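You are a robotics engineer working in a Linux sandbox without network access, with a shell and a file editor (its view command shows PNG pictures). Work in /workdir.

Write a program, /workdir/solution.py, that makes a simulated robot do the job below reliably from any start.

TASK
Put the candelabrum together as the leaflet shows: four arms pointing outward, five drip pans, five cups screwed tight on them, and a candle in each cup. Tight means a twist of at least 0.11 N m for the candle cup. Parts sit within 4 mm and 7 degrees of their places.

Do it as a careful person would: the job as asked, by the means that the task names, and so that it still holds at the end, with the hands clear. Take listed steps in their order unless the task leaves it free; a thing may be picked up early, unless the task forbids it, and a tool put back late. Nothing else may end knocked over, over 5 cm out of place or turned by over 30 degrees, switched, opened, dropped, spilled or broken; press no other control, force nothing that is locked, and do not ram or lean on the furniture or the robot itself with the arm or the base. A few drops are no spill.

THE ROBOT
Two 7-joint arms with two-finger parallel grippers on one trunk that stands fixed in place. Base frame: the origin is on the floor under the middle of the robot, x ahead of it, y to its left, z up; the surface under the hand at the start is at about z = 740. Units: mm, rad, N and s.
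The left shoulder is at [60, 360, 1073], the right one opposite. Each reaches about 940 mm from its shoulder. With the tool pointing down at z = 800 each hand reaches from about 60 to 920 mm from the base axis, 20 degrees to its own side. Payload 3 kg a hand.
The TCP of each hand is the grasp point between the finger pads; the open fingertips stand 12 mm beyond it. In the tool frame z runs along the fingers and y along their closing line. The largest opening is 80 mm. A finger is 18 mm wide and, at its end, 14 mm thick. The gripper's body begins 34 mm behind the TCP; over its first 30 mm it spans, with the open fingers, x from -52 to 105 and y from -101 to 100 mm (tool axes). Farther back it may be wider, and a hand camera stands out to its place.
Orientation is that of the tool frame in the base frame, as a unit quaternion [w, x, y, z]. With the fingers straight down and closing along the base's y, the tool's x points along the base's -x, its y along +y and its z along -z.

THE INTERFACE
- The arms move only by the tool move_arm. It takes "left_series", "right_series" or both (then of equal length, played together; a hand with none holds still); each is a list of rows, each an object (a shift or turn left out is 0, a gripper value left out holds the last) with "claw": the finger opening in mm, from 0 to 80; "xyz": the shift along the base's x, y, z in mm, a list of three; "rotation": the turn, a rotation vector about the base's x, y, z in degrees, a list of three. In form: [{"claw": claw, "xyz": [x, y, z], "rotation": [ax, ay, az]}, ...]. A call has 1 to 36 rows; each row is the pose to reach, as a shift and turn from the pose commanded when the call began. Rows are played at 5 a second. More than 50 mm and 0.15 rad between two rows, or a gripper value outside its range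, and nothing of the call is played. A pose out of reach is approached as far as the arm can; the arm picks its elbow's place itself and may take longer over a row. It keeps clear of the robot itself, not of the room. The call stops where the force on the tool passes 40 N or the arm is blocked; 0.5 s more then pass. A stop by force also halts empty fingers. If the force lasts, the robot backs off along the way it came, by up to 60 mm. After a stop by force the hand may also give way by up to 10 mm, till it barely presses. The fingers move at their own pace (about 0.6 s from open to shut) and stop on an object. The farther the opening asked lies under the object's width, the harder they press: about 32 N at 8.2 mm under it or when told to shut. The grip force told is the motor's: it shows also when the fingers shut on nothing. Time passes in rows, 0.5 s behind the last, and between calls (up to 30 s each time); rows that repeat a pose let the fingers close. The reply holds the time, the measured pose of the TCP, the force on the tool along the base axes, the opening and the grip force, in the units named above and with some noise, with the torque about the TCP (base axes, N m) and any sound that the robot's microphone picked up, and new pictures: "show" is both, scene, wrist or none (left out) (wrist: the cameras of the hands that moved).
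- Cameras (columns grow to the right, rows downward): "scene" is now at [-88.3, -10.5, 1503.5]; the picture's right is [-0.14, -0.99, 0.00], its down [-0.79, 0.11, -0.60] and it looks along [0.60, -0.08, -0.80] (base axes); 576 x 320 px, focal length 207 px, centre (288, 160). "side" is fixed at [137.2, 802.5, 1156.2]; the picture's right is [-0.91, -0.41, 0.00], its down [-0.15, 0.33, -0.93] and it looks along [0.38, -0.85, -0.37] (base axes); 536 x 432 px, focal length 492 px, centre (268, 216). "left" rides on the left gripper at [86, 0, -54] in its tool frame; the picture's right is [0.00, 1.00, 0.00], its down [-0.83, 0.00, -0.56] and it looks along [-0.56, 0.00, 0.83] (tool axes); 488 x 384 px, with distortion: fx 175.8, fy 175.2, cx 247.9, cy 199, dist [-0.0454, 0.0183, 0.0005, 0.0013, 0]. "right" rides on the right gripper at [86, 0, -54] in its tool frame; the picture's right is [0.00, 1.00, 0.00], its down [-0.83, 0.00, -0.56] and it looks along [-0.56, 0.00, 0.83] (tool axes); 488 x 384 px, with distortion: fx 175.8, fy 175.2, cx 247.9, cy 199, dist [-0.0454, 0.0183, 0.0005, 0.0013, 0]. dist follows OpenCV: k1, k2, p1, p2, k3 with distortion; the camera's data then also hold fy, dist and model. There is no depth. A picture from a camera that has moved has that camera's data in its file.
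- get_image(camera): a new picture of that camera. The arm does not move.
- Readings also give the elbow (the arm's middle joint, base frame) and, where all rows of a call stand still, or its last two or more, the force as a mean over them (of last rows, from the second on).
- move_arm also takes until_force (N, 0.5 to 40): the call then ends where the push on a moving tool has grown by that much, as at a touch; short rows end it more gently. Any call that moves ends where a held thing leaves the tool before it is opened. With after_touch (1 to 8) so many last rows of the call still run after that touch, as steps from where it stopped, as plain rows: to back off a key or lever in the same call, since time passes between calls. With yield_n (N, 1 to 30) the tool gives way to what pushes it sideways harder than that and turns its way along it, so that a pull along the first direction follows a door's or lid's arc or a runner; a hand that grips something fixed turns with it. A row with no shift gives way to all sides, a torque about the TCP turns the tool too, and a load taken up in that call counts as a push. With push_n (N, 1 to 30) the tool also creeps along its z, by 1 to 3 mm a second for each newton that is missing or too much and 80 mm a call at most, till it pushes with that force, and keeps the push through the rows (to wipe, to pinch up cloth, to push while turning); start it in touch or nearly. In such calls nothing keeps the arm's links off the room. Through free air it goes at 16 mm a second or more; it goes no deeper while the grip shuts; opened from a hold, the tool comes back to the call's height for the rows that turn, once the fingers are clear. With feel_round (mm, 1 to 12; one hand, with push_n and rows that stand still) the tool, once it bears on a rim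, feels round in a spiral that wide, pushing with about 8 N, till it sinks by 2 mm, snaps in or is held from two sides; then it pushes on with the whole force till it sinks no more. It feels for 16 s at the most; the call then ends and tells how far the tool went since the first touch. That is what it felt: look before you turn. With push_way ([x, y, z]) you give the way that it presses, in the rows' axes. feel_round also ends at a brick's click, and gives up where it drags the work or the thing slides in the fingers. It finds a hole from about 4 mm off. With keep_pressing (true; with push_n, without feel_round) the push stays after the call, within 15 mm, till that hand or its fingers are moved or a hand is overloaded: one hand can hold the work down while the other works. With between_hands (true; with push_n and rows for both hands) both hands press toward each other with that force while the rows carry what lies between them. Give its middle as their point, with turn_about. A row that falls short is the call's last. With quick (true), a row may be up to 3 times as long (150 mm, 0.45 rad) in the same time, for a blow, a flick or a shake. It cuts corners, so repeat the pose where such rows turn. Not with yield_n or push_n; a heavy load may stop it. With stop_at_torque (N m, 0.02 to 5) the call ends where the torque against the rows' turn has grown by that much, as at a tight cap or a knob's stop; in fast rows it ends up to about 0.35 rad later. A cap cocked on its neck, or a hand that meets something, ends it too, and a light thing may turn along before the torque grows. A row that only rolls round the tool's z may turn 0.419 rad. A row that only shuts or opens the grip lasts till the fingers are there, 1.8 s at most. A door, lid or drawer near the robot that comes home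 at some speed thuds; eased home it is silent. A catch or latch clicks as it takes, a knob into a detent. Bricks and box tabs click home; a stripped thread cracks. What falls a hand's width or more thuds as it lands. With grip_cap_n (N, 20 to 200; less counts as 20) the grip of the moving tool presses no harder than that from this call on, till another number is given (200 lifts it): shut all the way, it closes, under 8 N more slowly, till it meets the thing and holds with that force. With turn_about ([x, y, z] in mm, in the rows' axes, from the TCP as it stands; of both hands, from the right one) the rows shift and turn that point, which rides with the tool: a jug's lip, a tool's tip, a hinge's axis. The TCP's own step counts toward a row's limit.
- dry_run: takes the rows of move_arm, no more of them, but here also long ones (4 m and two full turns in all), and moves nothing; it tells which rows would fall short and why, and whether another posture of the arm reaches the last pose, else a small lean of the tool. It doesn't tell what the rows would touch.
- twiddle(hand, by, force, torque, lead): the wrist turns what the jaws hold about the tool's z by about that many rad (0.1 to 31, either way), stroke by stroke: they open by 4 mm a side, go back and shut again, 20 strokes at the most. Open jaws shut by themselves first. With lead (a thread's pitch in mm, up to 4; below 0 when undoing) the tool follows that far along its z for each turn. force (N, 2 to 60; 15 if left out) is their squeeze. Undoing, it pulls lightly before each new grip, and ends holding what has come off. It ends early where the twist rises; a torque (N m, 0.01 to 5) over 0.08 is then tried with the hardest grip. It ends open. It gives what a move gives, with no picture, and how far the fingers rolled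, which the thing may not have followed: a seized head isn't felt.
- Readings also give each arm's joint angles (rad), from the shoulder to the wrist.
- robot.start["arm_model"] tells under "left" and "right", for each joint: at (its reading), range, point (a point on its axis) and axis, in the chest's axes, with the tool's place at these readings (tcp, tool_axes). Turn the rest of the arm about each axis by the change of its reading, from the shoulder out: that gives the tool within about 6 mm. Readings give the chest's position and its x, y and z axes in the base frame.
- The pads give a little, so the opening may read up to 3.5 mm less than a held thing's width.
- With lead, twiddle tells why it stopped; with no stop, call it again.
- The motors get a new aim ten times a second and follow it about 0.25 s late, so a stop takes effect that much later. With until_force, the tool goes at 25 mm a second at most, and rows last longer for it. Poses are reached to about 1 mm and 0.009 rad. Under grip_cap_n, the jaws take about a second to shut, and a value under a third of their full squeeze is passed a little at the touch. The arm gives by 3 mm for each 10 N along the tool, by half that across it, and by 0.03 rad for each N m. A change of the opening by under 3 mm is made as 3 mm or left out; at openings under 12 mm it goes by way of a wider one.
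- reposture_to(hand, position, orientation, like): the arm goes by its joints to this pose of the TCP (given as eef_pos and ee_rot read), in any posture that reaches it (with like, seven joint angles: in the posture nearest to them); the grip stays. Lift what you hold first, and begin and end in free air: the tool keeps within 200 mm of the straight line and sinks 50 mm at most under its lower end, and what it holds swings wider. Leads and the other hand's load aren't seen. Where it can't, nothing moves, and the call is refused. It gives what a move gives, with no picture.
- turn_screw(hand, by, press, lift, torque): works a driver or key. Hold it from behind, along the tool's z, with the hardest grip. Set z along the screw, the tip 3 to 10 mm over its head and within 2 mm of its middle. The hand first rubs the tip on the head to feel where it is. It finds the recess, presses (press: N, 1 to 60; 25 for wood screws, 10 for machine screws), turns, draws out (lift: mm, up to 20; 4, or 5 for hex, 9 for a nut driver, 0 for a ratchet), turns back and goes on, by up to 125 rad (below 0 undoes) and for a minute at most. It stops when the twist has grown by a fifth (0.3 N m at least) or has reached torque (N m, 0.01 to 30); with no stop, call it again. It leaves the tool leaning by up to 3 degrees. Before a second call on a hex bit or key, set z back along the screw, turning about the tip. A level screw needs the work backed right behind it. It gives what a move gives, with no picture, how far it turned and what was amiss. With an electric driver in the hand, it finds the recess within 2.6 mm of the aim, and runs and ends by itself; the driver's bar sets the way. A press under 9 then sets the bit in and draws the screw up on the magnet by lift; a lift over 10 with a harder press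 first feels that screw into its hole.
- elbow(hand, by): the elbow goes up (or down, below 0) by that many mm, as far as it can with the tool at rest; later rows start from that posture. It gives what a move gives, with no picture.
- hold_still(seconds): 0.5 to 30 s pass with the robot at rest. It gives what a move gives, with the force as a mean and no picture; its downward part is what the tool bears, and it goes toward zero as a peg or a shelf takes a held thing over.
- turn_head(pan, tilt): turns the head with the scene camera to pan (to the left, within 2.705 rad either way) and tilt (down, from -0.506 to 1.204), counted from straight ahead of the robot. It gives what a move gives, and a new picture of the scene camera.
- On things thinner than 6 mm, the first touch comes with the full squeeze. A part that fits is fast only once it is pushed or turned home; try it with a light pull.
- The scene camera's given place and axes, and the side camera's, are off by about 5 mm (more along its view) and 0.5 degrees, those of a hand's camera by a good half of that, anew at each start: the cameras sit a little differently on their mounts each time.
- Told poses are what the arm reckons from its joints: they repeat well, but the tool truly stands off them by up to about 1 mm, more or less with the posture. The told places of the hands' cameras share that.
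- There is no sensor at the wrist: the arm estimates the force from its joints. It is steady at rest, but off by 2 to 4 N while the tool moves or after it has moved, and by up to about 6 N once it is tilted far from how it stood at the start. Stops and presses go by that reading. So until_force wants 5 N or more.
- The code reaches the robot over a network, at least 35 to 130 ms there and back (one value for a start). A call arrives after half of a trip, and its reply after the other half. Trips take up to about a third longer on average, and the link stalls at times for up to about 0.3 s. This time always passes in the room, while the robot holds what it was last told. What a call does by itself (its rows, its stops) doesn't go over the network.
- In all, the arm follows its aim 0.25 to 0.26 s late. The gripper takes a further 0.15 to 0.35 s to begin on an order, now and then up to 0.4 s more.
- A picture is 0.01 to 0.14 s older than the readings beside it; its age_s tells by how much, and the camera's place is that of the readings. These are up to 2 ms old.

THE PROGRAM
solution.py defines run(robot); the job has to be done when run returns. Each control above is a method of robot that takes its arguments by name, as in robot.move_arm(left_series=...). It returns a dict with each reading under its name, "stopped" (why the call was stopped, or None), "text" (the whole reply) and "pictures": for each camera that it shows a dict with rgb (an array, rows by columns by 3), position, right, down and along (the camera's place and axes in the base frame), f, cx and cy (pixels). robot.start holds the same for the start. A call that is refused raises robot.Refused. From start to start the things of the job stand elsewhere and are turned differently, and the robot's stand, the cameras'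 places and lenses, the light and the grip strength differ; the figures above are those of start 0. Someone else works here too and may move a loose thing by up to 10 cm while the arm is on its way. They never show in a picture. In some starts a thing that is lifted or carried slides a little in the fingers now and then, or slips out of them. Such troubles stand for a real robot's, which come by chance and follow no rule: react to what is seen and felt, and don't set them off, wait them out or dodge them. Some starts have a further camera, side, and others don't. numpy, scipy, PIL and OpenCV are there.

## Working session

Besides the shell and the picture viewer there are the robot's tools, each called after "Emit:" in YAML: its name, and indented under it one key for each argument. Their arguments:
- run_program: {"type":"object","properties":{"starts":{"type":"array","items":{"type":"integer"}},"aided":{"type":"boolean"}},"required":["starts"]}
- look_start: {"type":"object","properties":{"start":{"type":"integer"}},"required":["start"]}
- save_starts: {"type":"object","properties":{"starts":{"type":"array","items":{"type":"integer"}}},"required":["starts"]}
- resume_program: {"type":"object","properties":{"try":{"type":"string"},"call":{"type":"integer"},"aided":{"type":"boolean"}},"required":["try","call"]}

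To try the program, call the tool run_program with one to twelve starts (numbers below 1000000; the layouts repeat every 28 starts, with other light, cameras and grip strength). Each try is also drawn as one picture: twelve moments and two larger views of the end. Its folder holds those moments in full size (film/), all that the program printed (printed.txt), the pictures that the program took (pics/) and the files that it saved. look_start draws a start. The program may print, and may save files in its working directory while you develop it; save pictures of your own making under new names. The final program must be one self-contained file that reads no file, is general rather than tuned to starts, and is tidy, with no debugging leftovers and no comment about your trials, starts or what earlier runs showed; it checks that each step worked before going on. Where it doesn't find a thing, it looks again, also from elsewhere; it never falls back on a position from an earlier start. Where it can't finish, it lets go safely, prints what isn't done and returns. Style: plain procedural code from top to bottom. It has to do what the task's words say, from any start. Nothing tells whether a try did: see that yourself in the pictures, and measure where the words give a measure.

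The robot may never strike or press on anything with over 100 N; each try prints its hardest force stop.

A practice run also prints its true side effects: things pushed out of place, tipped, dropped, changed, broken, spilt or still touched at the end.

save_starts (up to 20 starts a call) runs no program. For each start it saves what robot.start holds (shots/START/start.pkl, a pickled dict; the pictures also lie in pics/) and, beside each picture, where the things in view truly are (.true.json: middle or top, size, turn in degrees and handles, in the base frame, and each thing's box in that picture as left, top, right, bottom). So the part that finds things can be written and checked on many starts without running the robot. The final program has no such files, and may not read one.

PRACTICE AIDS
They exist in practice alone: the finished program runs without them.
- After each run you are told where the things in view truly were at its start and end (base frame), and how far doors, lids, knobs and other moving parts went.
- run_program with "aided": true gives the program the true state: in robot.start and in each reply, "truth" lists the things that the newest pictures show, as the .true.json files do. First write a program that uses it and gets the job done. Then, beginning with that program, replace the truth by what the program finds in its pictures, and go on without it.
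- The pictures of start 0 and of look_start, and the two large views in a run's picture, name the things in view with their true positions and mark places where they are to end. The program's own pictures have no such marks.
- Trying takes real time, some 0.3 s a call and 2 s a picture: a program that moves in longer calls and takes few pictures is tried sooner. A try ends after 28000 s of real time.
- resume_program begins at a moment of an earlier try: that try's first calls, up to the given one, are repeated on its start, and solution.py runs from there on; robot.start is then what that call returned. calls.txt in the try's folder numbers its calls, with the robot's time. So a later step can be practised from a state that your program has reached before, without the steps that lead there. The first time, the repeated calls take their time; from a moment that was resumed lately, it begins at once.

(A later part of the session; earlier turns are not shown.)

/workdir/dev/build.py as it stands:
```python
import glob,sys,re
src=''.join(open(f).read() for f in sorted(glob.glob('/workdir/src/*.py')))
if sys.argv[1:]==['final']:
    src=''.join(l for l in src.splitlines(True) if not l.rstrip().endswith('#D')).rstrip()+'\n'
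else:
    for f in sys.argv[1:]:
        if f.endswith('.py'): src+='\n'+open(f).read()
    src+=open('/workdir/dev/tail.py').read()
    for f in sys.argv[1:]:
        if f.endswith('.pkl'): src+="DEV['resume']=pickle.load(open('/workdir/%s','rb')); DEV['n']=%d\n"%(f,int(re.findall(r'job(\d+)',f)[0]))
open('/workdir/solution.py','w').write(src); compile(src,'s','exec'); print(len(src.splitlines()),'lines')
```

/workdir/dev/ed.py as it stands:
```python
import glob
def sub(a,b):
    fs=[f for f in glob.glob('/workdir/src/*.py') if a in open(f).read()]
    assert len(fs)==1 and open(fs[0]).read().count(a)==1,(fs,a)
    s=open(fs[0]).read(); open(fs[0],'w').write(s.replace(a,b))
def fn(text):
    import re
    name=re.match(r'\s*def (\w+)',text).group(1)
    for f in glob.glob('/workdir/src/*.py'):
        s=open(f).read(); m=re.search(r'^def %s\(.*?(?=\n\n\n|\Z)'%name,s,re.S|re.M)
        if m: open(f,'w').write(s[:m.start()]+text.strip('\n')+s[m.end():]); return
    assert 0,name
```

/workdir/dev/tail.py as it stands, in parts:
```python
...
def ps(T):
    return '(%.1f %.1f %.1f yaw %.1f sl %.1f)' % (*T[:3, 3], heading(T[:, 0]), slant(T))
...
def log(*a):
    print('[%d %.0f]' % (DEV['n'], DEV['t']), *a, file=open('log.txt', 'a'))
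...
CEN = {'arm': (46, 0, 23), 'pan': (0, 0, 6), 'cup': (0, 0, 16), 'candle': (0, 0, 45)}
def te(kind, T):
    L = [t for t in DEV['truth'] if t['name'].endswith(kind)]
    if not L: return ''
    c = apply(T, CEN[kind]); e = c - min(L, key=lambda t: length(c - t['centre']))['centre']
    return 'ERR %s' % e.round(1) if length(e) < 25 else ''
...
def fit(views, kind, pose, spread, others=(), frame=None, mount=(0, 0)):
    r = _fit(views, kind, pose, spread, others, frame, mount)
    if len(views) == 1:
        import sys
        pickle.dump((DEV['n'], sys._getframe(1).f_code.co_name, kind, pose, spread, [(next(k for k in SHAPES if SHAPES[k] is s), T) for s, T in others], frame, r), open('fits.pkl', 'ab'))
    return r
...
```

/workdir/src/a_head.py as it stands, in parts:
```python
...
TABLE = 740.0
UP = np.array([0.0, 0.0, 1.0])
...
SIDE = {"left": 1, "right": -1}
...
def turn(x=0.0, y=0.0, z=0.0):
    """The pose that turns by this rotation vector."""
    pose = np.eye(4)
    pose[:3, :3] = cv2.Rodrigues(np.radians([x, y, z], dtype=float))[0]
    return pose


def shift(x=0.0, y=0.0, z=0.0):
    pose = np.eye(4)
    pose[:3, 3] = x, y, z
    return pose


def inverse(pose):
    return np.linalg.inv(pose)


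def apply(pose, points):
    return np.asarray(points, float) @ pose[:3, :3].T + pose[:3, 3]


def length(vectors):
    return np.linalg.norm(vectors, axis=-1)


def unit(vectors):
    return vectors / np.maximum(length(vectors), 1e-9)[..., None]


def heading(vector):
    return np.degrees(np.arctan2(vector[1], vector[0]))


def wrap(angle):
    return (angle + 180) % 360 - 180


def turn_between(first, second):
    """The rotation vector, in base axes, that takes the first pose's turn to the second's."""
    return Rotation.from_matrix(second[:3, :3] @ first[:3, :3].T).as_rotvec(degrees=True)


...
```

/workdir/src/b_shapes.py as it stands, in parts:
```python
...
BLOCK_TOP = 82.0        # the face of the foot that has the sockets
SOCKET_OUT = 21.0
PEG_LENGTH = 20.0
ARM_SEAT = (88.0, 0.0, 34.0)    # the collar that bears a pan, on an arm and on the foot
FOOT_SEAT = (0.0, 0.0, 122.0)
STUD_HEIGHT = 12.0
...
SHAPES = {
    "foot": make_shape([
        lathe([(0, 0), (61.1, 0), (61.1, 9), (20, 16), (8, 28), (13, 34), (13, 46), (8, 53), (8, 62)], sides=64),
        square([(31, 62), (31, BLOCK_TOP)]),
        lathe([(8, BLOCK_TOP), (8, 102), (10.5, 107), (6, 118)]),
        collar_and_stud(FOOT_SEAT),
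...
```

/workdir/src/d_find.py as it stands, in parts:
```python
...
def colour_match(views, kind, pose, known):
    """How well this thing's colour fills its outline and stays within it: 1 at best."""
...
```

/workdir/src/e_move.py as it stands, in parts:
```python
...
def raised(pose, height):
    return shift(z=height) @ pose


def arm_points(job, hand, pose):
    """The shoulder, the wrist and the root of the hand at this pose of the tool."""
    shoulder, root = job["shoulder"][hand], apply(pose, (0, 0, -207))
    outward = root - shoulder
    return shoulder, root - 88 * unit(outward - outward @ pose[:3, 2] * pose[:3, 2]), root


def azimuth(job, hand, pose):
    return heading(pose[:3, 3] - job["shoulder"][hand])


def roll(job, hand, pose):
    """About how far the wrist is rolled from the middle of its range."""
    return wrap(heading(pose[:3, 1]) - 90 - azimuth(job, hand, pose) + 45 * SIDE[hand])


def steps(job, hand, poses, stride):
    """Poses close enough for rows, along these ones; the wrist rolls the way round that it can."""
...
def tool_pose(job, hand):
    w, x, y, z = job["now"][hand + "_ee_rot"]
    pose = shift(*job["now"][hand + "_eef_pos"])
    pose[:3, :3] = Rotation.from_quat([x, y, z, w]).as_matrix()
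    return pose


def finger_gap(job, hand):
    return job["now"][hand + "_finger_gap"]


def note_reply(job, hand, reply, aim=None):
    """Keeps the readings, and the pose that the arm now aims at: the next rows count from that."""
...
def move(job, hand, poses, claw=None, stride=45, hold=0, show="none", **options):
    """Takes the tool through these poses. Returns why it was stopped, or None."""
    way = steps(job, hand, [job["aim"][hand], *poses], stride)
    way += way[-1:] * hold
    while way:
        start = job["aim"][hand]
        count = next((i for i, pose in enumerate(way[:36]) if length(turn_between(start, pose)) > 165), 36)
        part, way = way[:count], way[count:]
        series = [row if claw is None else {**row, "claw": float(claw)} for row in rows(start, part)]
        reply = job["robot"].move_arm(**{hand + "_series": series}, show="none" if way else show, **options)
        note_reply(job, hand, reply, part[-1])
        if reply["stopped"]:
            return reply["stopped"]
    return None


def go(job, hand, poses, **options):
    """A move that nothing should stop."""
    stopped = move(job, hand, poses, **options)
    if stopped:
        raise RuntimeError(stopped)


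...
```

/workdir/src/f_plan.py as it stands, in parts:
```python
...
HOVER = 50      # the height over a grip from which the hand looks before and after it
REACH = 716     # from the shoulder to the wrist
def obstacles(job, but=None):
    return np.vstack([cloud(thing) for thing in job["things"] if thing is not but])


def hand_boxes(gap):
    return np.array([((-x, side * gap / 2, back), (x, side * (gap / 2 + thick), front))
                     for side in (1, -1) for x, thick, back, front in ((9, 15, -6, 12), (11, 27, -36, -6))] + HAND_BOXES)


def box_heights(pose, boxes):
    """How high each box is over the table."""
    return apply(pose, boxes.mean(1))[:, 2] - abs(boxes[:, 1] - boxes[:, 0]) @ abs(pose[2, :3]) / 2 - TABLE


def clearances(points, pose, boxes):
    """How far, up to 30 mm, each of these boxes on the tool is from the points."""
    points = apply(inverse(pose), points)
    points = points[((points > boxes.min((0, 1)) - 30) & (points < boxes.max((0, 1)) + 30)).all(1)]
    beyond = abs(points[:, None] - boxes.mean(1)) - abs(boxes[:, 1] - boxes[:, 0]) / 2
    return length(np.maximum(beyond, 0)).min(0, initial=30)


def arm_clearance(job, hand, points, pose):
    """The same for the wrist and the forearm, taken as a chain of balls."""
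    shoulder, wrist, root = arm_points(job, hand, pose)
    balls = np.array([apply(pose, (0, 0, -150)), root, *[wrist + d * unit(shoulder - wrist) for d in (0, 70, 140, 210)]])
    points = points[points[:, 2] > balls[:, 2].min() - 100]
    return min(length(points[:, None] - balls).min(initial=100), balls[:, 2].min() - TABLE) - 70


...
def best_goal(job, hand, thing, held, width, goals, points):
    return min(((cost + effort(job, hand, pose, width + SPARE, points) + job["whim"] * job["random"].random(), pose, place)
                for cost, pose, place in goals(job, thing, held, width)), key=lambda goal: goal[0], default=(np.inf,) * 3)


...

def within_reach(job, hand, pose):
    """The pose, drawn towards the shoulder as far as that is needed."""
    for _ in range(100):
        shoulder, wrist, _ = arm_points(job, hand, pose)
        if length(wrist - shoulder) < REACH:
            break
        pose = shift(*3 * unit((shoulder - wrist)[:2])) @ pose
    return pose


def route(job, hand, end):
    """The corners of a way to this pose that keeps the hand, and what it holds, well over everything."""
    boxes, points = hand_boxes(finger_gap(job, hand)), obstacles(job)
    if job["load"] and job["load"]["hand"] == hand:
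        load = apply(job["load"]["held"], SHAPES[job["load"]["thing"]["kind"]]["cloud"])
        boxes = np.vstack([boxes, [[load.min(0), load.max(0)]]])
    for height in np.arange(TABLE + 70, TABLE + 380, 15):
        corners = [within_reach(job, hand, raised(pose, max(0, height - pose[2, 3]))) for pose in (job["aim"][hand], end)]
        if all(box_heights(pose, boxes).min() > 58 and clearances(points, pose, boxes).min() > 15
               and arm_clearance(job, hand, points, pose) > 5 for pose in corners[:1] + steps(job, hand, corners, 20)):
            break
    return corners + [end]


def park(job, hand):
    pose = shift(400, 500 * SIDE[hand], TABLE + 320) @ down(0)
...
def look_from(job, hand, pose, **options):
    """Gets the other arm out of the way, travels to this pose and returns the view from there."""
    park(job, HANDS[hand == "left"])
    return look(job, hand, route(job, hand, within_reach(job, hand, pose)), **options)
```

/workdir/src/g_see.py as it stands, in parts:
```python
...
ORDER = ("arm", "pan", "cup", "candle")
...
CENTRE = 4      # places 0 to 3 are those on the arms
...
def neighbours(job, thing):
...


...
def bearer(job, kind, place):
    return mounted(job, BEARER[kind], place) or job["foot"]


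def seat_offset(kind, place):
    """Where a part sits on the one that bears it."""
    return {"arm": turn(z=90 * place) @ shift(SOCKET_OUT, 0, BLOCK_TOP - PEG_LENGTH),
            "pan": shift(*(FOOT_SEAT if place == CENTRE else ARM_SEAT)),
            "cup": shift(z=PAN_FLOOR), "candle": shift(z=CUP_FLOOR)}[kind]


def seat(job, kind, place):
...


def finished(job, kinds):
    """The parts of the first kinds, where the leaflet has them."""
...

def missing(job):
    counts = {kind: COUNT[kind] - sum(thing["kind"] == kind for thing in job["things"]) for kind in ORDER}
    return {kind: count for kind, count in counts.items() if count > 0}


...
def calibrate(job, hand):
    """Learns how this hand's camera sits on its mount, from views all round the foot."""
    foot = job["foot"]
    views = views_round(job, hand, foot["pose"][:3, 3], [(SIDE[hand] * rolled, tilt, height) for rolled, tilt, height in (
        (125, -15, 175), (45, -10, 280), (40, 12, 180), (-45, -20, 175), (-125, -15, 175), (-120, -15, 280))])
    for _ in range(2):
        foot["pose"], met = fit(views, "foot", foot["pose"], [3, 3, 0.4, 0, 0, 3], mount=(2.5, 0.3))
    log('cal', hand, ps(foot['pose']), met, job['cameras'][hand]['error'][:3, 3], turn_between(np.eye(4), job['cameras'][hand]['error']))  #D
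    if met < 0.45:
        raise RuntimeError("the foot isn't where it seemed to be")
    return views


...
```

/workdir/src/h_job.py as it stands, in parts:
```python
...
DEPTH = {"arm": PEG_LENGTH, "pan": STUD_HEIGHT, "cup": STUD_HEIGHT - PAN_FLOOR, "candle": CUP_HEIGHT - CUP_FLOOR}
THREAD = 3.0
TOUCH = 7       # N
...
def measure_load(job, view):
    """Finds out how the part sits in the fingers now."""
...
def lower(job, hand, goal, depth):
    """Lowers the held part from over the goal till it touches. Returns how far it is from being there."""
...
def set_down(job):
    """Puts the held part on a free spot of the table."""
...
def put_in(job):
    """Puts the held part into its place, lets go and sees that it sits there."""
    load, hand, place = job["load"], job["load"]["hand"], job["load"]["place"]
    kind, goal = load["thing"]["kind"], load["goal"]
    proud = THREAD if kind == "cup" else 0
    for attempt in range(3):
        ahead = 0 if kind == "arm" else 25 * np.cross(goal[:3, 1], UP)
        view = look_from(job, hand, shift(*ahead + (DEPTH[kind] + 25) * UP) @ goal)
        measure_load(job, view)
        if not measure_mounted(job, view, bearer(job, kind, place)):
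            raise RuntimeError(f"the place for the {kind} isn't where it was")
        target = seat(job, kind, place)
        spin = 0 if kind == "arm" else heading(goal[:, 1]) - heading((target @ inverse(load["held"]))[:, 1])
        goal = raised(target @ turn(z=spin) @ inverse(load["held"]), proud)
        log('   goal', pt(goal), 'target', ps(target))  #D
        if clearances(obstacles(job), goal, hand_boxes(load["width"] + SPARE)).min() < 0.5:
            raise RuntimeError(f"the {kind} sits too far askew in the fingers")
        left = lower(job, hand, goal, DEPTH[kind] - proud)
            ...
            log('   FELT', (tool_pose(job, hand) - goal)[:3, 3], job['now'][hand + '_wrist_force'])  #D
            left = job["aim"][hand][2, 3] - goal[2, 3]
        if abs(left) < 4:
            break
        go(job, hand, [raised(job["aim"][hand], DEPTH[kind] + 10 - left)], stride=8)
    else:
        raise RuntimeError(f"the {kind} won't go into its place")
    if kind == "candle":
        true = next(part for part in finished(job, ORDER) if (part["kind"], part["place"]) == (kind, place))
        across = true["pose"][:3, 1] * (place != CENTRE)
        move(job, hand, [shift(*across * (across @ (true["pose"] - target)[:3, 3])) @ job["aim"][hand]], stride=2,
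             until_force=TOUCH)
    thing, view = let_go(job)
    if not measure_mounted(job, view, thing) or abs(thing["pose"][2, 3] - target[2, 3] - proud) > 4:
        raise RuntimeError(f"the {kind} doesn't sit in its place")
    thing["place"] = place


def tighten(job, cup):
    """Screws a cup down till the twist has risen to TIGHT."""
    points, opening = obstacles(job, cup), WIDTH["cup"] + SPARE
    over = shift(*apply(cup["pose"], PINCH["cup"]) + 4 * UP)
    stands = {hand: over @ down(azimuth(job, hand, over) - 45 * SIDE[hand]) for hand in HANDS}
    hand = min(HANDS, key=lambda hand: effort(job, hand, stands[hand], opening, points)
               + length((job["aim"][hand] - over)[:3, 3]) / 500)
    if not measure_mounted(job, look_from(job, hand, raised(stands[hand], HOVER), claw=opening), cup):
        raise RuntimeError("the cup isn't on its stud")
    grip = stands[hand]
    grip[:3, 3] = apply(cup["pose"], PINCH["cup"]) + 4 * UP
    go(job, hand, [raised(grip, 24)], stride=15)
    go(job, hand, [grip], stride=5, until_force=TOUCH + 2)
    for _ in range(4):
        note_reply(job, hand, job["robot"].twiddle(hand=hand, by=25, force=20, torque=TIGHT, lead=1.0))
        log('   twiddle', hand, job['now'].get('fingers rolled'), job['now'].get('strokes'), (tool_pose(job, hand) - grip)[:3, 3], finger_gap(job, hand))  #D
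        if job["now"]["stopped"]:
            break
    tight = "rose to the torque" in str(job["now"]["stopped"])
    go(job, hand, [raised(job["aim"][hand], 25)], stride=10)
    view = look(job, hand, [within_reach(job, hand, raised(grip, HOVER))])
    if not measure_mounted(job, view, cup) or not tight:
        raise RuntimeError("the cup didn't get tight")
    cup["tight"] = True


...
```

```bash
cd /workdir && cat > dev/a.py <<'EOF'
from ed import *
fn('''
def roll(job, hand, pose):
    """About how far the wrist is rolled from the middle of its range; at its ends, the joint's reading tells which."""
    side = np.clip(SIDE[hand] * (45 + np.degrees(job["now"][hand + "_joint angles"][6])), -30, 30)
    return side + wrap(heading(pose[:3, 1]) - 90 - azimuth(job, hand, pose) + 45 * SIDE[hand] - side)
''')
sub('''        if reply["stopped"]:
            return reply["stopped"]
    return None''','''        if reply["stopped"]:
            return reply["stopped"]
        short = length((job["aim"][hand] - part[-1])[:3, 3]) + length(turn_between(job["aim"][hand], part[-1]))
        if short > 8 and "push_n" not in options:
            return f"the {hand} hand fell short of its aim"
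    return None''')
fn('''
def within_reach(job, hand, pose):
    """The pose, drawn towards the shoulder as far as that is needed."""
    for _ in range(3):
        shoulder, wrist, _ = arm_points(job, hand, pose)
        pose = shift(*max(0, length(wrist - shoulder) - REACH) * unit((shoulder - wrist)[:2])) @ pose
    return pose
''')
fn('''
def route(job, hand, end):
    """A way to this pose that keeps the hand, and what it holds, well over everything."""
    boxes, points = hand_boxes(finger_gap(job, hand)), obstacles(job)
    if job["load"] and job["load"]["hand"] == hand:
        load = apply(job["load"]["held"], SHAPES[job["load"]["thing"]["kind"]]["cloud"])
        boxes = np.vstack([boxes, [[load.min(0), load.max(0)]]])
    for height in np.arange(TABLE + 70, TABLE + 380, 15):
        ends = [raised(pose, max(0, height - pose[2, 3])) for pose in (job["aim"][hand], end)]
        way = [within_reach(job, hand, pose) for pose in ends[:1] + steps(job, hand, ends, 20)]
        if all(box_heights(pose, boxes).min() > 58 and clearances(points, pose, boxes).min() > 15
               and arm_clearance(job, hand, points, pose) > 5 for pose in way):
            break
    return way[:-1:2] + [way[-1], end]
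''')
sub('''[3, 3, 0.4, 0, 0, 3], mount=(2.5, 0.3))''','''[3, 3, 0, 0, 0, 3], mount=(2.5, 0.3))''')
sub('''PEG_LENGTH = 20.0
''','''PEG_LENGTH = 20.0
DROOP = 1.1             # of an arm in its socket
''')
sub('''turn(z=90 * place) @ shift(SOCKET_OUT, 0, BLOCK_TOP - PEG_LENGTH),''','''turn(z=90 * place) @ shift(SOCKET_OUT, 0, BLOCK_TOP - PEG_LENGTH) @ turn(y=DROOP),''')
sub('''def missing(job):''','''def true_place(job, kind, place):
    return next(part["pose"] for part in finished(job, ORDER) if (part["kind"], part["place"]) == (kind, place))


def missing(job):''')
fn('''
def measure_mounted(job, view, thing, height=0.3):
    """Measures the foot or a part on it anew, with this doubt in its height; what is joined to it moves along.
    Returns how far it stands over its place, which is infinite if the view doesn't show it."""
    kind, others = thing["kind"], neighbours(job, thing)
    if job["load"]:
        others.append({"kind": job["load"]["thing"]["kind"], "pose": view["tool"] @ job["load"]["held"]})
    spread = {"foot": [2, 2, height, 0, 0, 1], "arm": [1.5, 1.5, height, 0, 0, 2.5]}.get(kind, [3, 3, height, 0, 0, 0])
    pose, met = fit([view], kind, thing["pose"], spread, list(map(body, others)), shift(*thing["pose"][:3, 3]))
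    log('   mounted', kind, ps(pose), 'met %.2f match %.2f' % (met, colour_match([view], kind, pose, others)), 'by', (pose - thing['pose'])[:3, 3], te(kind, pose))  #D
    if met < 0.35:
        return np.inf
    proud = pose[2, 3] - thing["pose"][2, 3]
    change = raised(pose, -proud) @ inverse(thing["pose"])
    for part in job["things"]:
        if part is thing or "place" in part and (kind == "foot" or part["place"] == thing["place"] and part["kind"] != "arm"):
            part["pose"] = change @ part["pose"]
    return proud
''')
sub('''        if not measure_mounted(job, view, bearer(job, kind, place)):''','''        if abs(measure_mounted(job, view, bearer(job, kind, place))) > 4:''')
sub('''    if not measure_mounted(job, view, thing) or abs(thing["pose"][2, 3] - target[2, 3] - proud) > 4:
        raise RuntimeError(f"the {kind} doesn't sit in its place")
    thing["place"] = place''','''    thing.update(place=place, pose=bearer(job, kind, place)["pose"] @ seat_offset(kind, place))
    if abs(measure_mounted(job, view, thing, 2.5) - proud) > 4:
        raise RuntimeError(f"the {kind} doesn't sit in its place")''')
sub('''    if not measure_mounted(job, look_from(job, hand, raised(stands[hand], HOVER), claw=opening), cup):''','''    if measure_mounted(job, look_from(job, hand, raised(stands[hand], HOVER), claw=opening), cup, 2.5) > THREAD + 4:''')
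sub('''    if not measure_mounted(job, view, cup) or not tight:''','''    if measure_mounted(job, view, cup, 2.5) > 4 or not tight:''')
sub('''        true = next(part for part in finished(job, ORDER) if (part["kind"], part["place"]) == (kind, place))
        across = true["pose"][:3, 1] * (place != CENTRE)
        move(job, hand, [shift(*across * (across @ (true["pose"] - target)[:3, 3]))''','''        true = true_place(job, kind, place)
        across = true[:3, 1] * (place != CENTRE)
        move(job, hand, [shift(*across * (across @ (true - target)[:3, 3]))''')
EOF
cd dev && python3 a.py && cd .. && cat > dev/x_thread.py <<'EOF'
_put_in = put_in
_loose = loose
def loose(job, kinds=ORDER):
    return [t for t in _loose(job, kinds) if not t.get('done')]
def ident(job, kind, pose):
    L = [t for t in job['robot'].start['truth'] if t['name'].endswith(kind)]
    return next((i + 1 for i, t in enumerate(L) if length(apply(pose, CEN[kind]) - t['centre']) < 15), '?')
def put_in(job):
    load, hand = job["load"], job["load"]["hand"]
    kind = load['thing']['kind']
    log('IDENT', kind, ident(job, kind, load['thing']['pose']), '->', load['place'])
    if kind != 'cup': return _put_in(job)
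    for place in range(5):
        cost, goal, _ = best_goal(job, hand, load['thing'], load['held'], load['width'], lambda *a: [(0, seat(job, kind, place) @ turn(z=s) @ inverse(load['held']), place) for s in range(0, 360, 20)], obstacles(job))
        if cost == np.inf: log('TRY', place, 'unreachable'); continue
        view = look_from(job, hand, shift(*25 * np.cross(goal[:3, 1], UP) + (DEPTH[kind] + 25) * UP) @ goal)
        measure_load(job, view); measure_mounted(job, view, bearer(job, kind, place))
        target = seat(job, kind, place)
        spin = heading(goal[:, 1]) - heading((target @ inverse(load["held"]))[:, 1])
        goal = raised(target @ turn(z=spin) @ inverse(load["held"]), THREAD)
        left = first = lower(job, hand, goal, DEPTH[kind] - THREAD)
        if left > 3:
            move(job, hand, [job["aim"][hand]], hold=2, push_n=6, feel_round=2, push_way=[0, 0, -1])
            note_reply(job, hand, job["now"])
            log('   FELT', (tool_pose(job, hand) - goal)[:3, 3], job['now'][hand + '_wrist_force'])
            move(job, hand, [raised(job['aim'][hand], 2)], stride=2)
            move(job, hand, [raised(job['aim'][hand], -14)], stride=2, until_force=TOUCH)
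            left = (tool_pose(job, hand) - goal)[2, 3]
        log('TRY', place, '%.1f %.1f' % (first, left))
        move(job, hand, [turn(*[0, 0, 0]) @ shift(*target[:3, 3]) @ turn(z=40) @ shift(*-target[:3, 3]) @ job['aim'][hand]], stride=30)
        go(job, hand, [raised(job['aim'][hand], 20)], stride=3)
    set_down(job)
    job['things'][-1]['done'] = True
    if not loose(job, ['cup']): raise SystemExit
EOF
python3 dev/build.py dev/x_thread.py; grep -h -A12 '"candle cup"' shots/0/pics/000_side.true.json | head -5 | cut -c1-100; python3 -c "
import json
for s in (0,3):
  for t in json.load(open(f'/workdir/shots/{s}/pics/000_scene.true.json'))['things']:
    if 'cup' in t['name']: print(t)"
```

```text
1314 lines
{"time_s": 0.0, "things": [{"name": "candelabrum arm", "centre": [551.0, 19.0, 761.0], "size": [106.
{'name': 'candle cup', 'centre': [296.0, -116.0, 756.0], 'size': [29.0, 28.0, 32.0], 'yaw': -146.0, 'tilt': 0, 'foot_top_z': [740.0, 772.0], 'box': [300, 188, 308, 198]}
{'name': 'candle cup', 'centre': [615.0, -356.0, 756.0], 'size': [29.0, 28.0, 32.0], 'yaw': 118.0, 'tilt': 0, 'foot_top_z': [740.0, 772.0], 'box': [336, 126, 343, 135]}
{'name': 'candle cup', 'centre': [579.0, -281.0, 756.0], 'size': [29.0, 28.0, 32.0], 'yaw': 117.0, 'tilt': 0, 'foot_top_z': [740.0, 772.0], 'box': [326, 132, 334, 143]}
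{'name': 'candle cup', 'centre': [664.0, -273.0, 756.0], 'size': [29.0, 28.0, 32.0], 'yaw': -171.0, 'tilt': 0, 'foot_top_z': [740.0, 772.0], 'box': [319, 118, 327, 128]}
```

Emit:
run_program:
  starts: [5,6,7]
  aided: true

```text
start 5: the program ran to its end; ended at 799 s after 335 calls; force stops 0; side effects: none; picture: runs/015_start5/film.png
truly, at the start (base frame, mm): candelabrum arm middle [787.0, 83.0, 761.0], turned 71.0 degrees; candelabrum arm middle [731.0, 20.0, 761.0], turned -90.0 degrees; candelabrum arm middle [560.0, 323.0, 761.0], turned -172.0 degrees; candelabrum arm middle [442.0, -29.0, 761.0], turned -29.0 degrees; drip pan middle [568.0, 191.0, 746.0], turned -68.0 degrees; short candle middle [403.0, -551.0, 790.0], turned -87.0 degrees; drip pan middle [675.0, 22.0, 746.0], turned -6.0 degrees; short candle middle [456.0, -548.0, 790.0], turned -87.0 degrees; drip pan middle [477.0, -140.0, 746.0], turned 83.0 degrees; short candle middle [509.0, -545.0, 790.0], turned -87.0 degrees; drip pan middle [442.0, 289.0, 746.0], turned 139.0 degrees; short candle middle [562.0, -542.0, 790.0], turned -87.0 degrees; drip pan middle [693.0, 156.0, 746.0], turned -121.0 degrees; short candle middle [615.0, -539.0, 790.0], turned -87.0 degrees; candle cup middle [590.0, -405.0, 756.0], turned 30.0 degrees; candle cup middle [428.0, -434.0, 756.0], turned -56.0 degrees
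truly, at the end (base frame, mm): candelabrum arm middle [642.0, -99.0, 824.0], turned 48.0 degrees; candelabrum arm middle [553.0, -200.0, 824.0], turned -132.0 degrees; candelabrum arm middle [547.0, -105.0, 824.0], turned 138.0 degrees; candelabrum arm middle [696.0, -251.0, 749.0], turned -48.0 degrees; drip pan middle [670.0, -68.0, 840.0], turned -159.0 degrees; short candle middle [403.0, -551.0, 790.0], turned -87.0 degrees; drip pan middle [525.0, -231.0, 840.0], turned 124.0 degrees; short candle middle [456.0, -548.0, 790.0], turned -87.0 degrees; drip pan middle [606.0, -42.0, 746.0], turned -146.0 degrees; short candle middle [509.0, -545.0, 790.0], turned -87.0 degrees; drip pan middle [516.0, -77.0, 840.0], turned 118.0 degrees; short candle middle [562.0, -542.0, 790.0], turned -87.0 degrees; drip pan middle [597.0, -150.0, 868.0], turned -128.0 degrees; short candle middle [615.0, -539.0, 790.0], turned -87.0 degrees; candle cup middle [590.0, -405.0, 756.0], turned 30.0 degrees; candle cup middle [428.0, -434.0, 756.0], turned -56.0 degrees
{'arm': 0, 'pan': 0, 'cup': 4, 'candle': 4} 7

start 6: the program ran to its end; ended at 526 s after 253 calls; force stops 0; side effects: none; picture: runs/015_start6/film.png
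truly, at the start (base frame, mm): candelabrum arm middle [733.0, 7.0, 761.0], turned 2.0 degrees; candelabrum arm middle [471.0, -144.0, 761.0], turned 116.0 degrees; candelabrum arm middle [510.0, 310.0, 761.0], turned 29.0 degrees; candelabrum arm middle [436.0, 74.0, 761.0], turned -168.0 degrees; drip pan middle [402.0, 292.0, 746.0], turned 141.0 degrees; short candle middle [449.0, -464.0, 790.0], turned -64.0 degrees; drip pan middle [407.0, 0.0, 746.0], turned 166.0 degrees; short candle middle [496.0, -441.0, 790.0], turned -64.0 degrees; drip pan middle [686.0, 385.0, 746.0], turned 26.0 degrees; short candle middle [544.0, -418.0, 790.0], turned -64.0 degrees; drip pan middle [825.0, 252.0, 746.0], turned -180.0 degrees; short candle middle [592.0, -395.0, 790.0], turned -64.0 degrees; drip pan middle [754.0, -173.0, 746.0], turned -19.0 degrees; short candle middle [640.0, -372.0, 790.0], turned -64.0 degrees; candle cup middle [682.0, -199.0, 756.0], turned -20.0 degrees; candle cup middle [472.0, -8.0, 756.0], turned 38.0 degrees
truly, at the end (base frame, mm): candelabrum arm middle [548.0, 0.0, 824.0], turned 133.0 degrees; candelabrum arm middle [640.0, -98.0, 824.0], turned -47.0 degrees; candelabrum arm middle [643.0, -2.0, 824.0], turned 43.0 degrees; candelabrum arm middle [545.0, -95.0, 824.0], turned -137.0 degrees; drip pan middle [519.0, 31.0, 840.0], turned 96.0 degrees; short candle middle [449.0, -464.0, 790.0], turned -64.0 degrees; drip pan middle [669.0, -129.0, 840.0], turned 20.0 degrees; short candle middle [496.0, -441.0, 790.0], turned -64.0 degrees; drip pan middle [594.0, -49.0, 868.0], turned -8.0 degrees; short candle middle [544.0, -418.0, 790.0], turned -64.0 degrees; drip pan middle [674.0, 27.0, 840.0], turned -118.0 degrees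; short candle middle [592.0, -395.0, 790.0], turned -64.0 degrees; drip pan middle [513.0, -123.0, 840.0], turned -119.0 degrees; short candle middle [640.0, -372.0, 790.0], turned -64.0 degrees; candle cup middle [682.0, -199.0, 756.0], turned -20.0 degrees; candle cup middle [434.0, -241.0, 756.0], turned 68.0 degrees
{'arm': 0, 'pan': 0, 'cup': 4, 'candle': 4} 7

start 7: the program ran to its end; ended at 850 s after 383 calls; force stops 0; side effects: none; picture: runs/015_start7/film.png
truly, at the start (base frame, mm): candelabrum arm middle [445.0, 106.0, 761.0], turned -97.0 degrees; candelabrum arm middle [783.0, -184.0, 761.0], turned 0.0 degrees; candelabrum arm middle [551.0, -354.0, 761.0], turned 171.0 degrees; candelabrum arm middle [724.0, -18.0, 761.0], turned 119.0 degrees; drip pan middle [597.0, 132.0, 746.0], turned -89.0 degrees; short candle middle [618.0, -640.0, 790.0], turned -58.0 degrees; drip pan middle [570.0, 294.0, 746.0], turned 85.0 degrees; short candle middle [663.0, -612.0, 790.0], turned -58.0 degrees; drip pan middle [739.0, 116.0, 746.0], turned 8.0 degrees; short candle middle [707.0, -584.0, 790.0], turned -58.0 degrees; drip pan middle [818.0, -57.0, 746.0], turned 103.0 degrees; short candle middle [752.0, -556.0, 790.0], turned -58.0 degrees; drip pan middle [842.0, 174.0, 746.0], turned 8.0 degrees; short candle middle [797.0, -528.0, 790.0], turned -58.0 degrees; candle cup middle [459.0, -551.0, 756.0], turned -115.0 degrees; candle cup middle [724.0, -352.0, 756.0], turned -4.0 degrees
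truly, at the end (base frame, mm): candelabrum arm middle [612.0, -270.0, 824.0], turned -118.0 degrees; candelabrum arm middle [704.0, -205.0, 755.0], turned 86.0 degrees; candelabrum arm middle [500.0, -182.0, 755.0], turned -27.0 degrees; candelabrum arm middle [703.0, -243.0, 824.0], turned -28.0 degrees; drip pan middle [714.0, -125.0, 746.0], turned -81.0 degrees; short candle middle [618.0, -640.0, 790.0], turned -58.0 degrees; drip pan middle [528.0, -216.0, 764.0], turned 153.0 degrees; short candle middle [663.0, -612.0, 790.0], turned -58.0 degrees; drip pan middle [768.0, -195.0, 746.0], turned 110.0 degrees; short candle middle [707.0, -584.0, 790.0], turned -58.0 degrees; drip pan middle [561.0, -397.0, 746.0], turned 2.0 degrees; short candle middle [752.0, -556.0, 790.0], turned -58.0 degrees; drip pan middle [601.0, 166.0, 746.0], turned 108.0 degrees; short candle middle [797.0, -528.0, 790.0], turned -58.0 degrees; candle cup middle [499.0, 269.0, 756.0], turned -26.0 degrees; candle cup middle [522.0, -228.0, 765.0], turned 149.0 degrees
{'arm': 0, 'pan': 0, 'cup': 4, 'candle': 4} 7
```

```bash
cd /workdir; for s in 5 6 7; do echo == $s; grep "TRY\|TROUBLE\|IDENT\|SOUND\|FELT\|SEARCH" runs/015_start$s/log.txt | cut -c1-110; done
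```

```text
== 5
[49 137] IDENT arm 3 -> 1
[60 158] TROUBLE the hand met something on its way down to the arm
[66 165] TROUBLE the hand met something on its way down to the arm
[75 176] IDENT arm 1 -> 0
[90 206] IDENT arm 2 -> 2
[104 230] IDENT arm 4 -> 3
[108 242]    FELT [ 2.77 -2.13 10.45] [-1.0, -0.6, -1.2]
[113 252]    FELT [ 1.31 -1.37  2.07] [2.1, -0.1, -7.9]
[125 273] IDENT pan 4 -> 1
[129 288]    FELT [0.28 3.66 4.81] [0.8, -0.4, 2.0]
[144 312] IDENT pan 1 -> 0
[158 339] IDENT pan 5 -> 4
[174 375] IDENT pan 2 -> 3
[178 400]    FELT [ 3.16 -1.76 15.49] [0.8, 1.4, 5.5]
[183 423]    FELT [ 1.37 -2.77 17.  ] [0.4, 1.6, 7.0]
[188 445]    FELT [-0.64 -3.1  16.79] [2.6, -1.6, 6.3]
[189 446] TROUBLE the pan won't go into its place
[205 476] IDENT pan ? -> 2
[209 489]    FELT [-0.73 -3.42  2.17] [0.7, 0.5, 2.9]
[212 493] TROUBLE the pan doesn't sit in its place
[221 507] IDENT pan ? -> 3
[225 534]    FELT [ 7.06  0.67 11.05] [3.0, 2.7, 6.5]
[230 557]    FELT [ 0.18 -0.72 11.24] [3.5, 0.0, 6.5]
[235 580]    FELT [ 0.51  1.83 12.42] [1.8, -2.9, 6.7]
[236 581] TROUBLE the pan won't go into its place
[252 603] IDENT pan ? -> 3
[258 616] TROUBLE the pan doesn't sit in its place
[267 629] IDENT cup ? -> 2
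[270 635] TRY 0 0.8 0.8
[275 646] TRY 1 0.6 0.6
[280 657] TRY 2 1.2 1.2
[285 667] TRY 3 1.5 1.5
[291 695]    FELT [2.11 2.03 7.26] [0.3, 0.1, -0.1]
[293 698] TRY 4 15.7 6.3
[301 714] SEARCH {'cup': 1} [array([ 434.78, -149.77,  759.17])]
[315 750] IDENT cup ? -> 1
[318 758] TRY 0 1.2 1.2
[324 774]    FELT [-0.15 -0.16 -0.66] [0.3, 0.1, 2.8]
[326 777] TRY 1 6.2 -0.6
[332 792] TRY 2 0.8 0.8
[334 797] TRY 3 unreachable
[335 799] TROUBLE the cup isn't rightly in the fingers
== 6
[50 134] IDENT arm 1 -> 1
[64 160] IDENT arm 3 -> 0
[76 185] TROUBLE the hand met something on its way down to the arm
[82 192] TROUBLE the hand met something on its way down to the arm
[88 199] TROUBLE the hand met something on its way down to the arm
[94 206] TROUBLE the hand met something on its way down to the arm
[100 213] TROUBLE the hand met something on its way down to the arm
[109 223] IDENT arm 4 -> 2
[129 258] SEARCH {'pan': 1} [array([407.43,  -0.03, 746.24])]
[140 282] IDENT arm ? -> 3
[150 305] TROUBLE the pan isn't where it was
[151 307] SEARCH {'pan': 1} [array([688.41, 383.06, 746.3 ])]
[162 334] IDENT pan ? -> 4
[176 359] IDENT pan 1 -> 1
[190 381] IDENT pan 4 -> 0
[205 413] IDENT pan 2 -> 3
[219 440] IDENT pan 5 -> 2
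[234 469] IDENT cup ? -> 1
[237 474] TRY 0 1.0 1.0
[243 501]    FELT [-2.15  0.16  0.16] [3.5, -1.1, -2.8]
[245 504] TRY 1 6.1 0.3
[250 516] TRY 2 0.5 0.5
[253 526] TROUBLE the cup isn't rightly in the fingers
== 7
[36 104] IDENT arm 2 -> 0
[40 116]    FELT [-0.61 -0.23  0.85] [0.0, 1.2, -0.5]
[51 131] IDENT arm 1 -> 2
[65 155] IDENT arm 4 -> 3
[95 213] IDENT arm ? -> 1
[109 238] IDENT pan 2 -> 1
[123 261] IDENT pan 5 -> 4
[139 297] IDENT pan 1 -> 0
[153 319] IDENT pan 3 -> 3
[169 349] IDENT pan 4 -> 2
[183 374] IDENT cup ? -> 2
[183 374] TRY 0 unreachable
[183 374] TRY 1 unreachable
[183 374] TRY 2 unreachable
[183 374] TRY 3 unreachable
[183 374] TRY 4 unreachable
[197 400] IDENT cup 2 -> 2
[200 406] TRY 0 0.3 0.3
[205 418] TRY 1 0.8 0.8
[211 444]    FELT [1.59 0.68 9.04] [-1.1, -1.3, 3.0]
[213 446] TRY 2 9.8 9.6
[219 467]    FELT [-7.41 -3.37  7.22] [-0.8, 0.4, 5.3]
[221 469] TRY 3 10.5 8.1
[225 479] TROUBLE the right hand fell short of its aim
[232 490] SEARCH {'cup': 1} [array([ 480.51, -179.35,  766.48])]
[243 520] IDENT cup ? -> 1
[245 526] TROUBLE the right hand fell short of its aim
[247 534] TROUBLE stopped in row 30 (right hand): the held thing left the tool; the commanded pose is now the 
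[248 536] SEARCH {'cup': 1} [array([ 479.7, -179.7,  794.6])]
[259 563] IDENT cup ? -> 2
[262 570] TRY 0 1.6 1.6
[267 580] TRY 1 -8.6 -8.6
[272 592] TRY 2 -4.7 -4.7
[278 609]    FELT [-2.5  -1.06 -4.43] [0.2, 1.0, 2.0]
[280 611] TRY 3 7.3 -4.2
[285 623] TRY 4 -2.8 -2.8
[301 652] IDENT cup ? -> 2
[304 658] TRY 0 1.7 1.7
[309 669] TRY 1 -8.4 -8.4
[314 682] TRY 2 -6.5 -6.5
[320 698]    FELT [-2.    0.33 -4.32] [0.3, -0.2, 2.4]
[322 701] TRY 3 7.6 -4.0
[327 713] TRY 4 -3.3 -3.3
[343 739] IDENT cup 1 -> 2
[346 747] TRY 0 1.7 1.7
[349 754]    SOUND ['heard: thud, thud']
[351 757] TRY 1 -8.0 -8.0
[356 769] TRY 2 -7.7 -7.7
[362 795]    FELT [-2.97  1.98 -4.16] [-0.4, 0.2, 2.5]
[364 797] TRY 3 7.4 -4.3
[370 826]    FELT [-1.   -0.3   1.41] [-7.4, -2.5, 7.6]
[372 829] TRY 4 6.7 1.4
[380 844] TROUBLE no hand gets at a cup
[381 846] TROUBLE no hand gets at a cup
[382 848] TROUBLE no hand gets at a cup
[383 850] TROUBLE no hand gets at a cup
```

```bash
cd /workdir && sed -n '/^\[197/,/^\[211/p;/^\[343/,/^\[351/p;/^\[36[6-9]/,/^\[380/p' runs/015_start7/log.txt | grep -v "refresh\|no plan\|dry" | cut -c1-170 | head -60
```

```text
[197 400]    held cup gap 27.5 met 0.83 by [0.04 0.47 0.72] [-0.14 -0.32  0.02] ERR [ 0.2 -0.6  0.6]
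[197 400] IDENT cup 2 -> 2
[198 403]    held cup gap 27.5 met 0.78 by [ 0.06 -0.04  0.16] [0.03 0.37 0.13] ERR [-0.5 -1.   0.5]
[198 403]    mounted pan (721.4 -123.1 834.9 yaw 45.1 sl 1.1) met 0.68 match 0.89 by [ 0.05 -0.39  0.61] ERR [-0.5 -1.   0.9]
[200 406]    lowered [1.29 0.26 0.3 ] [-0.8, -0.1, 1.4] True
[200 406] TRY 0 0.3 0.3
[203 415]    held cup gap 27.9 met 0.77 by [-1.69  0.23  0.2 ] [ 0.07  0.05 -0.07] ERR [-1.1 -0.1  0.1]
[203 415]    mounted pan (566.8 -123.7 834.5 yaw 135.3 sl 1.1) met 0.73 match 0.87 by [-0.89 -0.02  0.19] ERR [-0.2  0.4  0.5]
[205 418]    lowered [-1.01  1.04  0.76] [-0.7, 2.5, 1.9] True
[205 418] TRY 1 0.8 0.8
[208 425]    held cup gap 27.5 met 0.72 by [-0.59 -0.53 -0.09] [ 0.41 -3.59  0.21] ERR [-0.5 -0.2  0.1]
[208 425]    mounted pan (567.5 -272.0 834.5 yaw -134.4 sl 1.1) met 0.31 match 0.06 by [0.27 5.86 0.19] 
[209 426]    off aim right [ 0.69 -0.82  1.54] [ 0.64 -0.17 -0.07] (566.1 -278.9 877.2 yaw -139.2 sl 171.3)
[210 427]    lowered [ 0.99 -1.22  9.84] [1.0, 1.7, -1.5] True
[211 444]    off aim right [ 0.6  1.9 -0.8] [ 0.01 -0.14  0.61] (567.1 -280.1 876.0 yaw -139.2 sl 171.3)
[343 739]    held cup gap 28.9 met 0.77 by [ 0.    1.   -0.59] [-0.29  0.03  0.08] ERR [-1.   0.2  0.3]
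[343 739] IDENT cup 1 -> 2
[344 744]    held cup gap 28.9 met 0.75 by [ 0.55  0.19 -0.02] [-0.09  0.    0.16] ERR [-1.2 -0.5  0.9]
[344 744]    mounted pan (726.1 -127.3 834.3 yaw 45.1 sl 1.1) met 0.16 match 0.06 by [ 4.69 -4.29  0.02] ERR [18.2 -8.3  0.3]
[346 747]    lowered [-0.13 -0.14  1.69] [-0.1, 0.6, 2.0] True
[346 747] TRY 0 1.7 1.7
[348 751]    off aim right [-0.84 -0.56 -1.94] [0.07 0.39 0.08] (721.9 -122.5 886.5 yaw -99.7 sl 179.5)
[349 754]    SOUND ['heard: thud, thud']
[349 754]    held cup gap 28.9 met 0.81 by [-0.35 -0.39 -0.26] [-0.03 -0.09  0.11] ERR [ 0.1 -0.5  0.4]
[349 754]    mounted pan (559.0 -124.8 834.3 yaw 135.3 sl 1.1) met 0.16 match 0.02 by [-7.83 -1.1   0.04] 
[351 757]    lowered [-0.3  -0.41 -8.04] [-0.1, 0.1, -0.2] False
[367 806]    held cup gap 28.9 met 0.77 by [ 0.29 -0.14 -0.07] [ 0.13  0.   -0.12] ERR [-0.9 -0.4  1. ]
[367 806]    mounted pan (642.1 -208.0 862.0 yaw 45.3 sl 0.0) met 0.30 match 0.08 by [-1.66  0.28  0.02] 
[369 809]    lowered [-0.3  -0.2   6.71] [1.2, 0.3, 0.3] True
[370 826]    off aim right [-0.7 -0.1 -5.3] [ 0.26 -0.03 -0.83] (644.2 -208.2 899.0 yaw -139.3 sl 179.8)
[370 826]    FELT [-1.   -0.3   1.41] [-7.4, -2.5, 7.6]
[371 827]    off aim right [ 0.1  0.  -2. ] [-0.   -0.    0.98] (643.5 -208.3 895.7 yaw -140.1 sl 179.7)
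[372 829] TRY 4 6.7 1.4
[373 831]    off aim right [ 1.18  1.49 -0.4 ] [ 0.   -0.05 -0.84] (643.6 -208.4 893.7 yaw -99.1 sl 179.8)
[374 833]   set down (494.7 270.8 765.3 yaw 135 tilt 0 lean -0) 5.230959184761876
[377 840]    lowered [1.48 0.73 0.91] [-0.7, 0.4, 0.8] True
```

```bash
cd /workdir && cat > dev/pv.py <<'EOF'
import sys,pickle,cv2,numpy as np
d=sys.argv[1]; ims=[]
for n in sys.argv[2:]:
    if '/' in n: d=n; continue
    r=pickle.load(open(f'{d}/v{int(n):03d}.pkl','rb')); p=list(r['pictures'].values())[0]
    im=np.clip(p['rgb'][...,::-1]*1.15,0,255).astype(np.uint8)[:320].copy(); cv2.putText(im,n,(3,14),0,0.5,(255,255,255),1); ims.append(im)
c=min(3,len(ims))
while len(ims)%c: ims.append(ims[0]*0)
cv2.imwrite('view/a.png',np.vstack([np.hstack(ims[i:i+c]) for i in range(0,len(ims),c)]))
EOF
ls runs/015_start7/v3[3-7]*; python3 dev/pv.py runs/015_start7 198 203 208 344 349 367
```

```text
runs/015_start7/v335.pkl
runs/015_start7/v338.pkl
runs/015_start7/v343.pkl
runs/015_start7/v344.pkl
runs/015_start7/v349.pkl
runs/015_start7/v354.pkl
runs/015_start7/v359.pkl
runs/015_start7/v367.pkl
```

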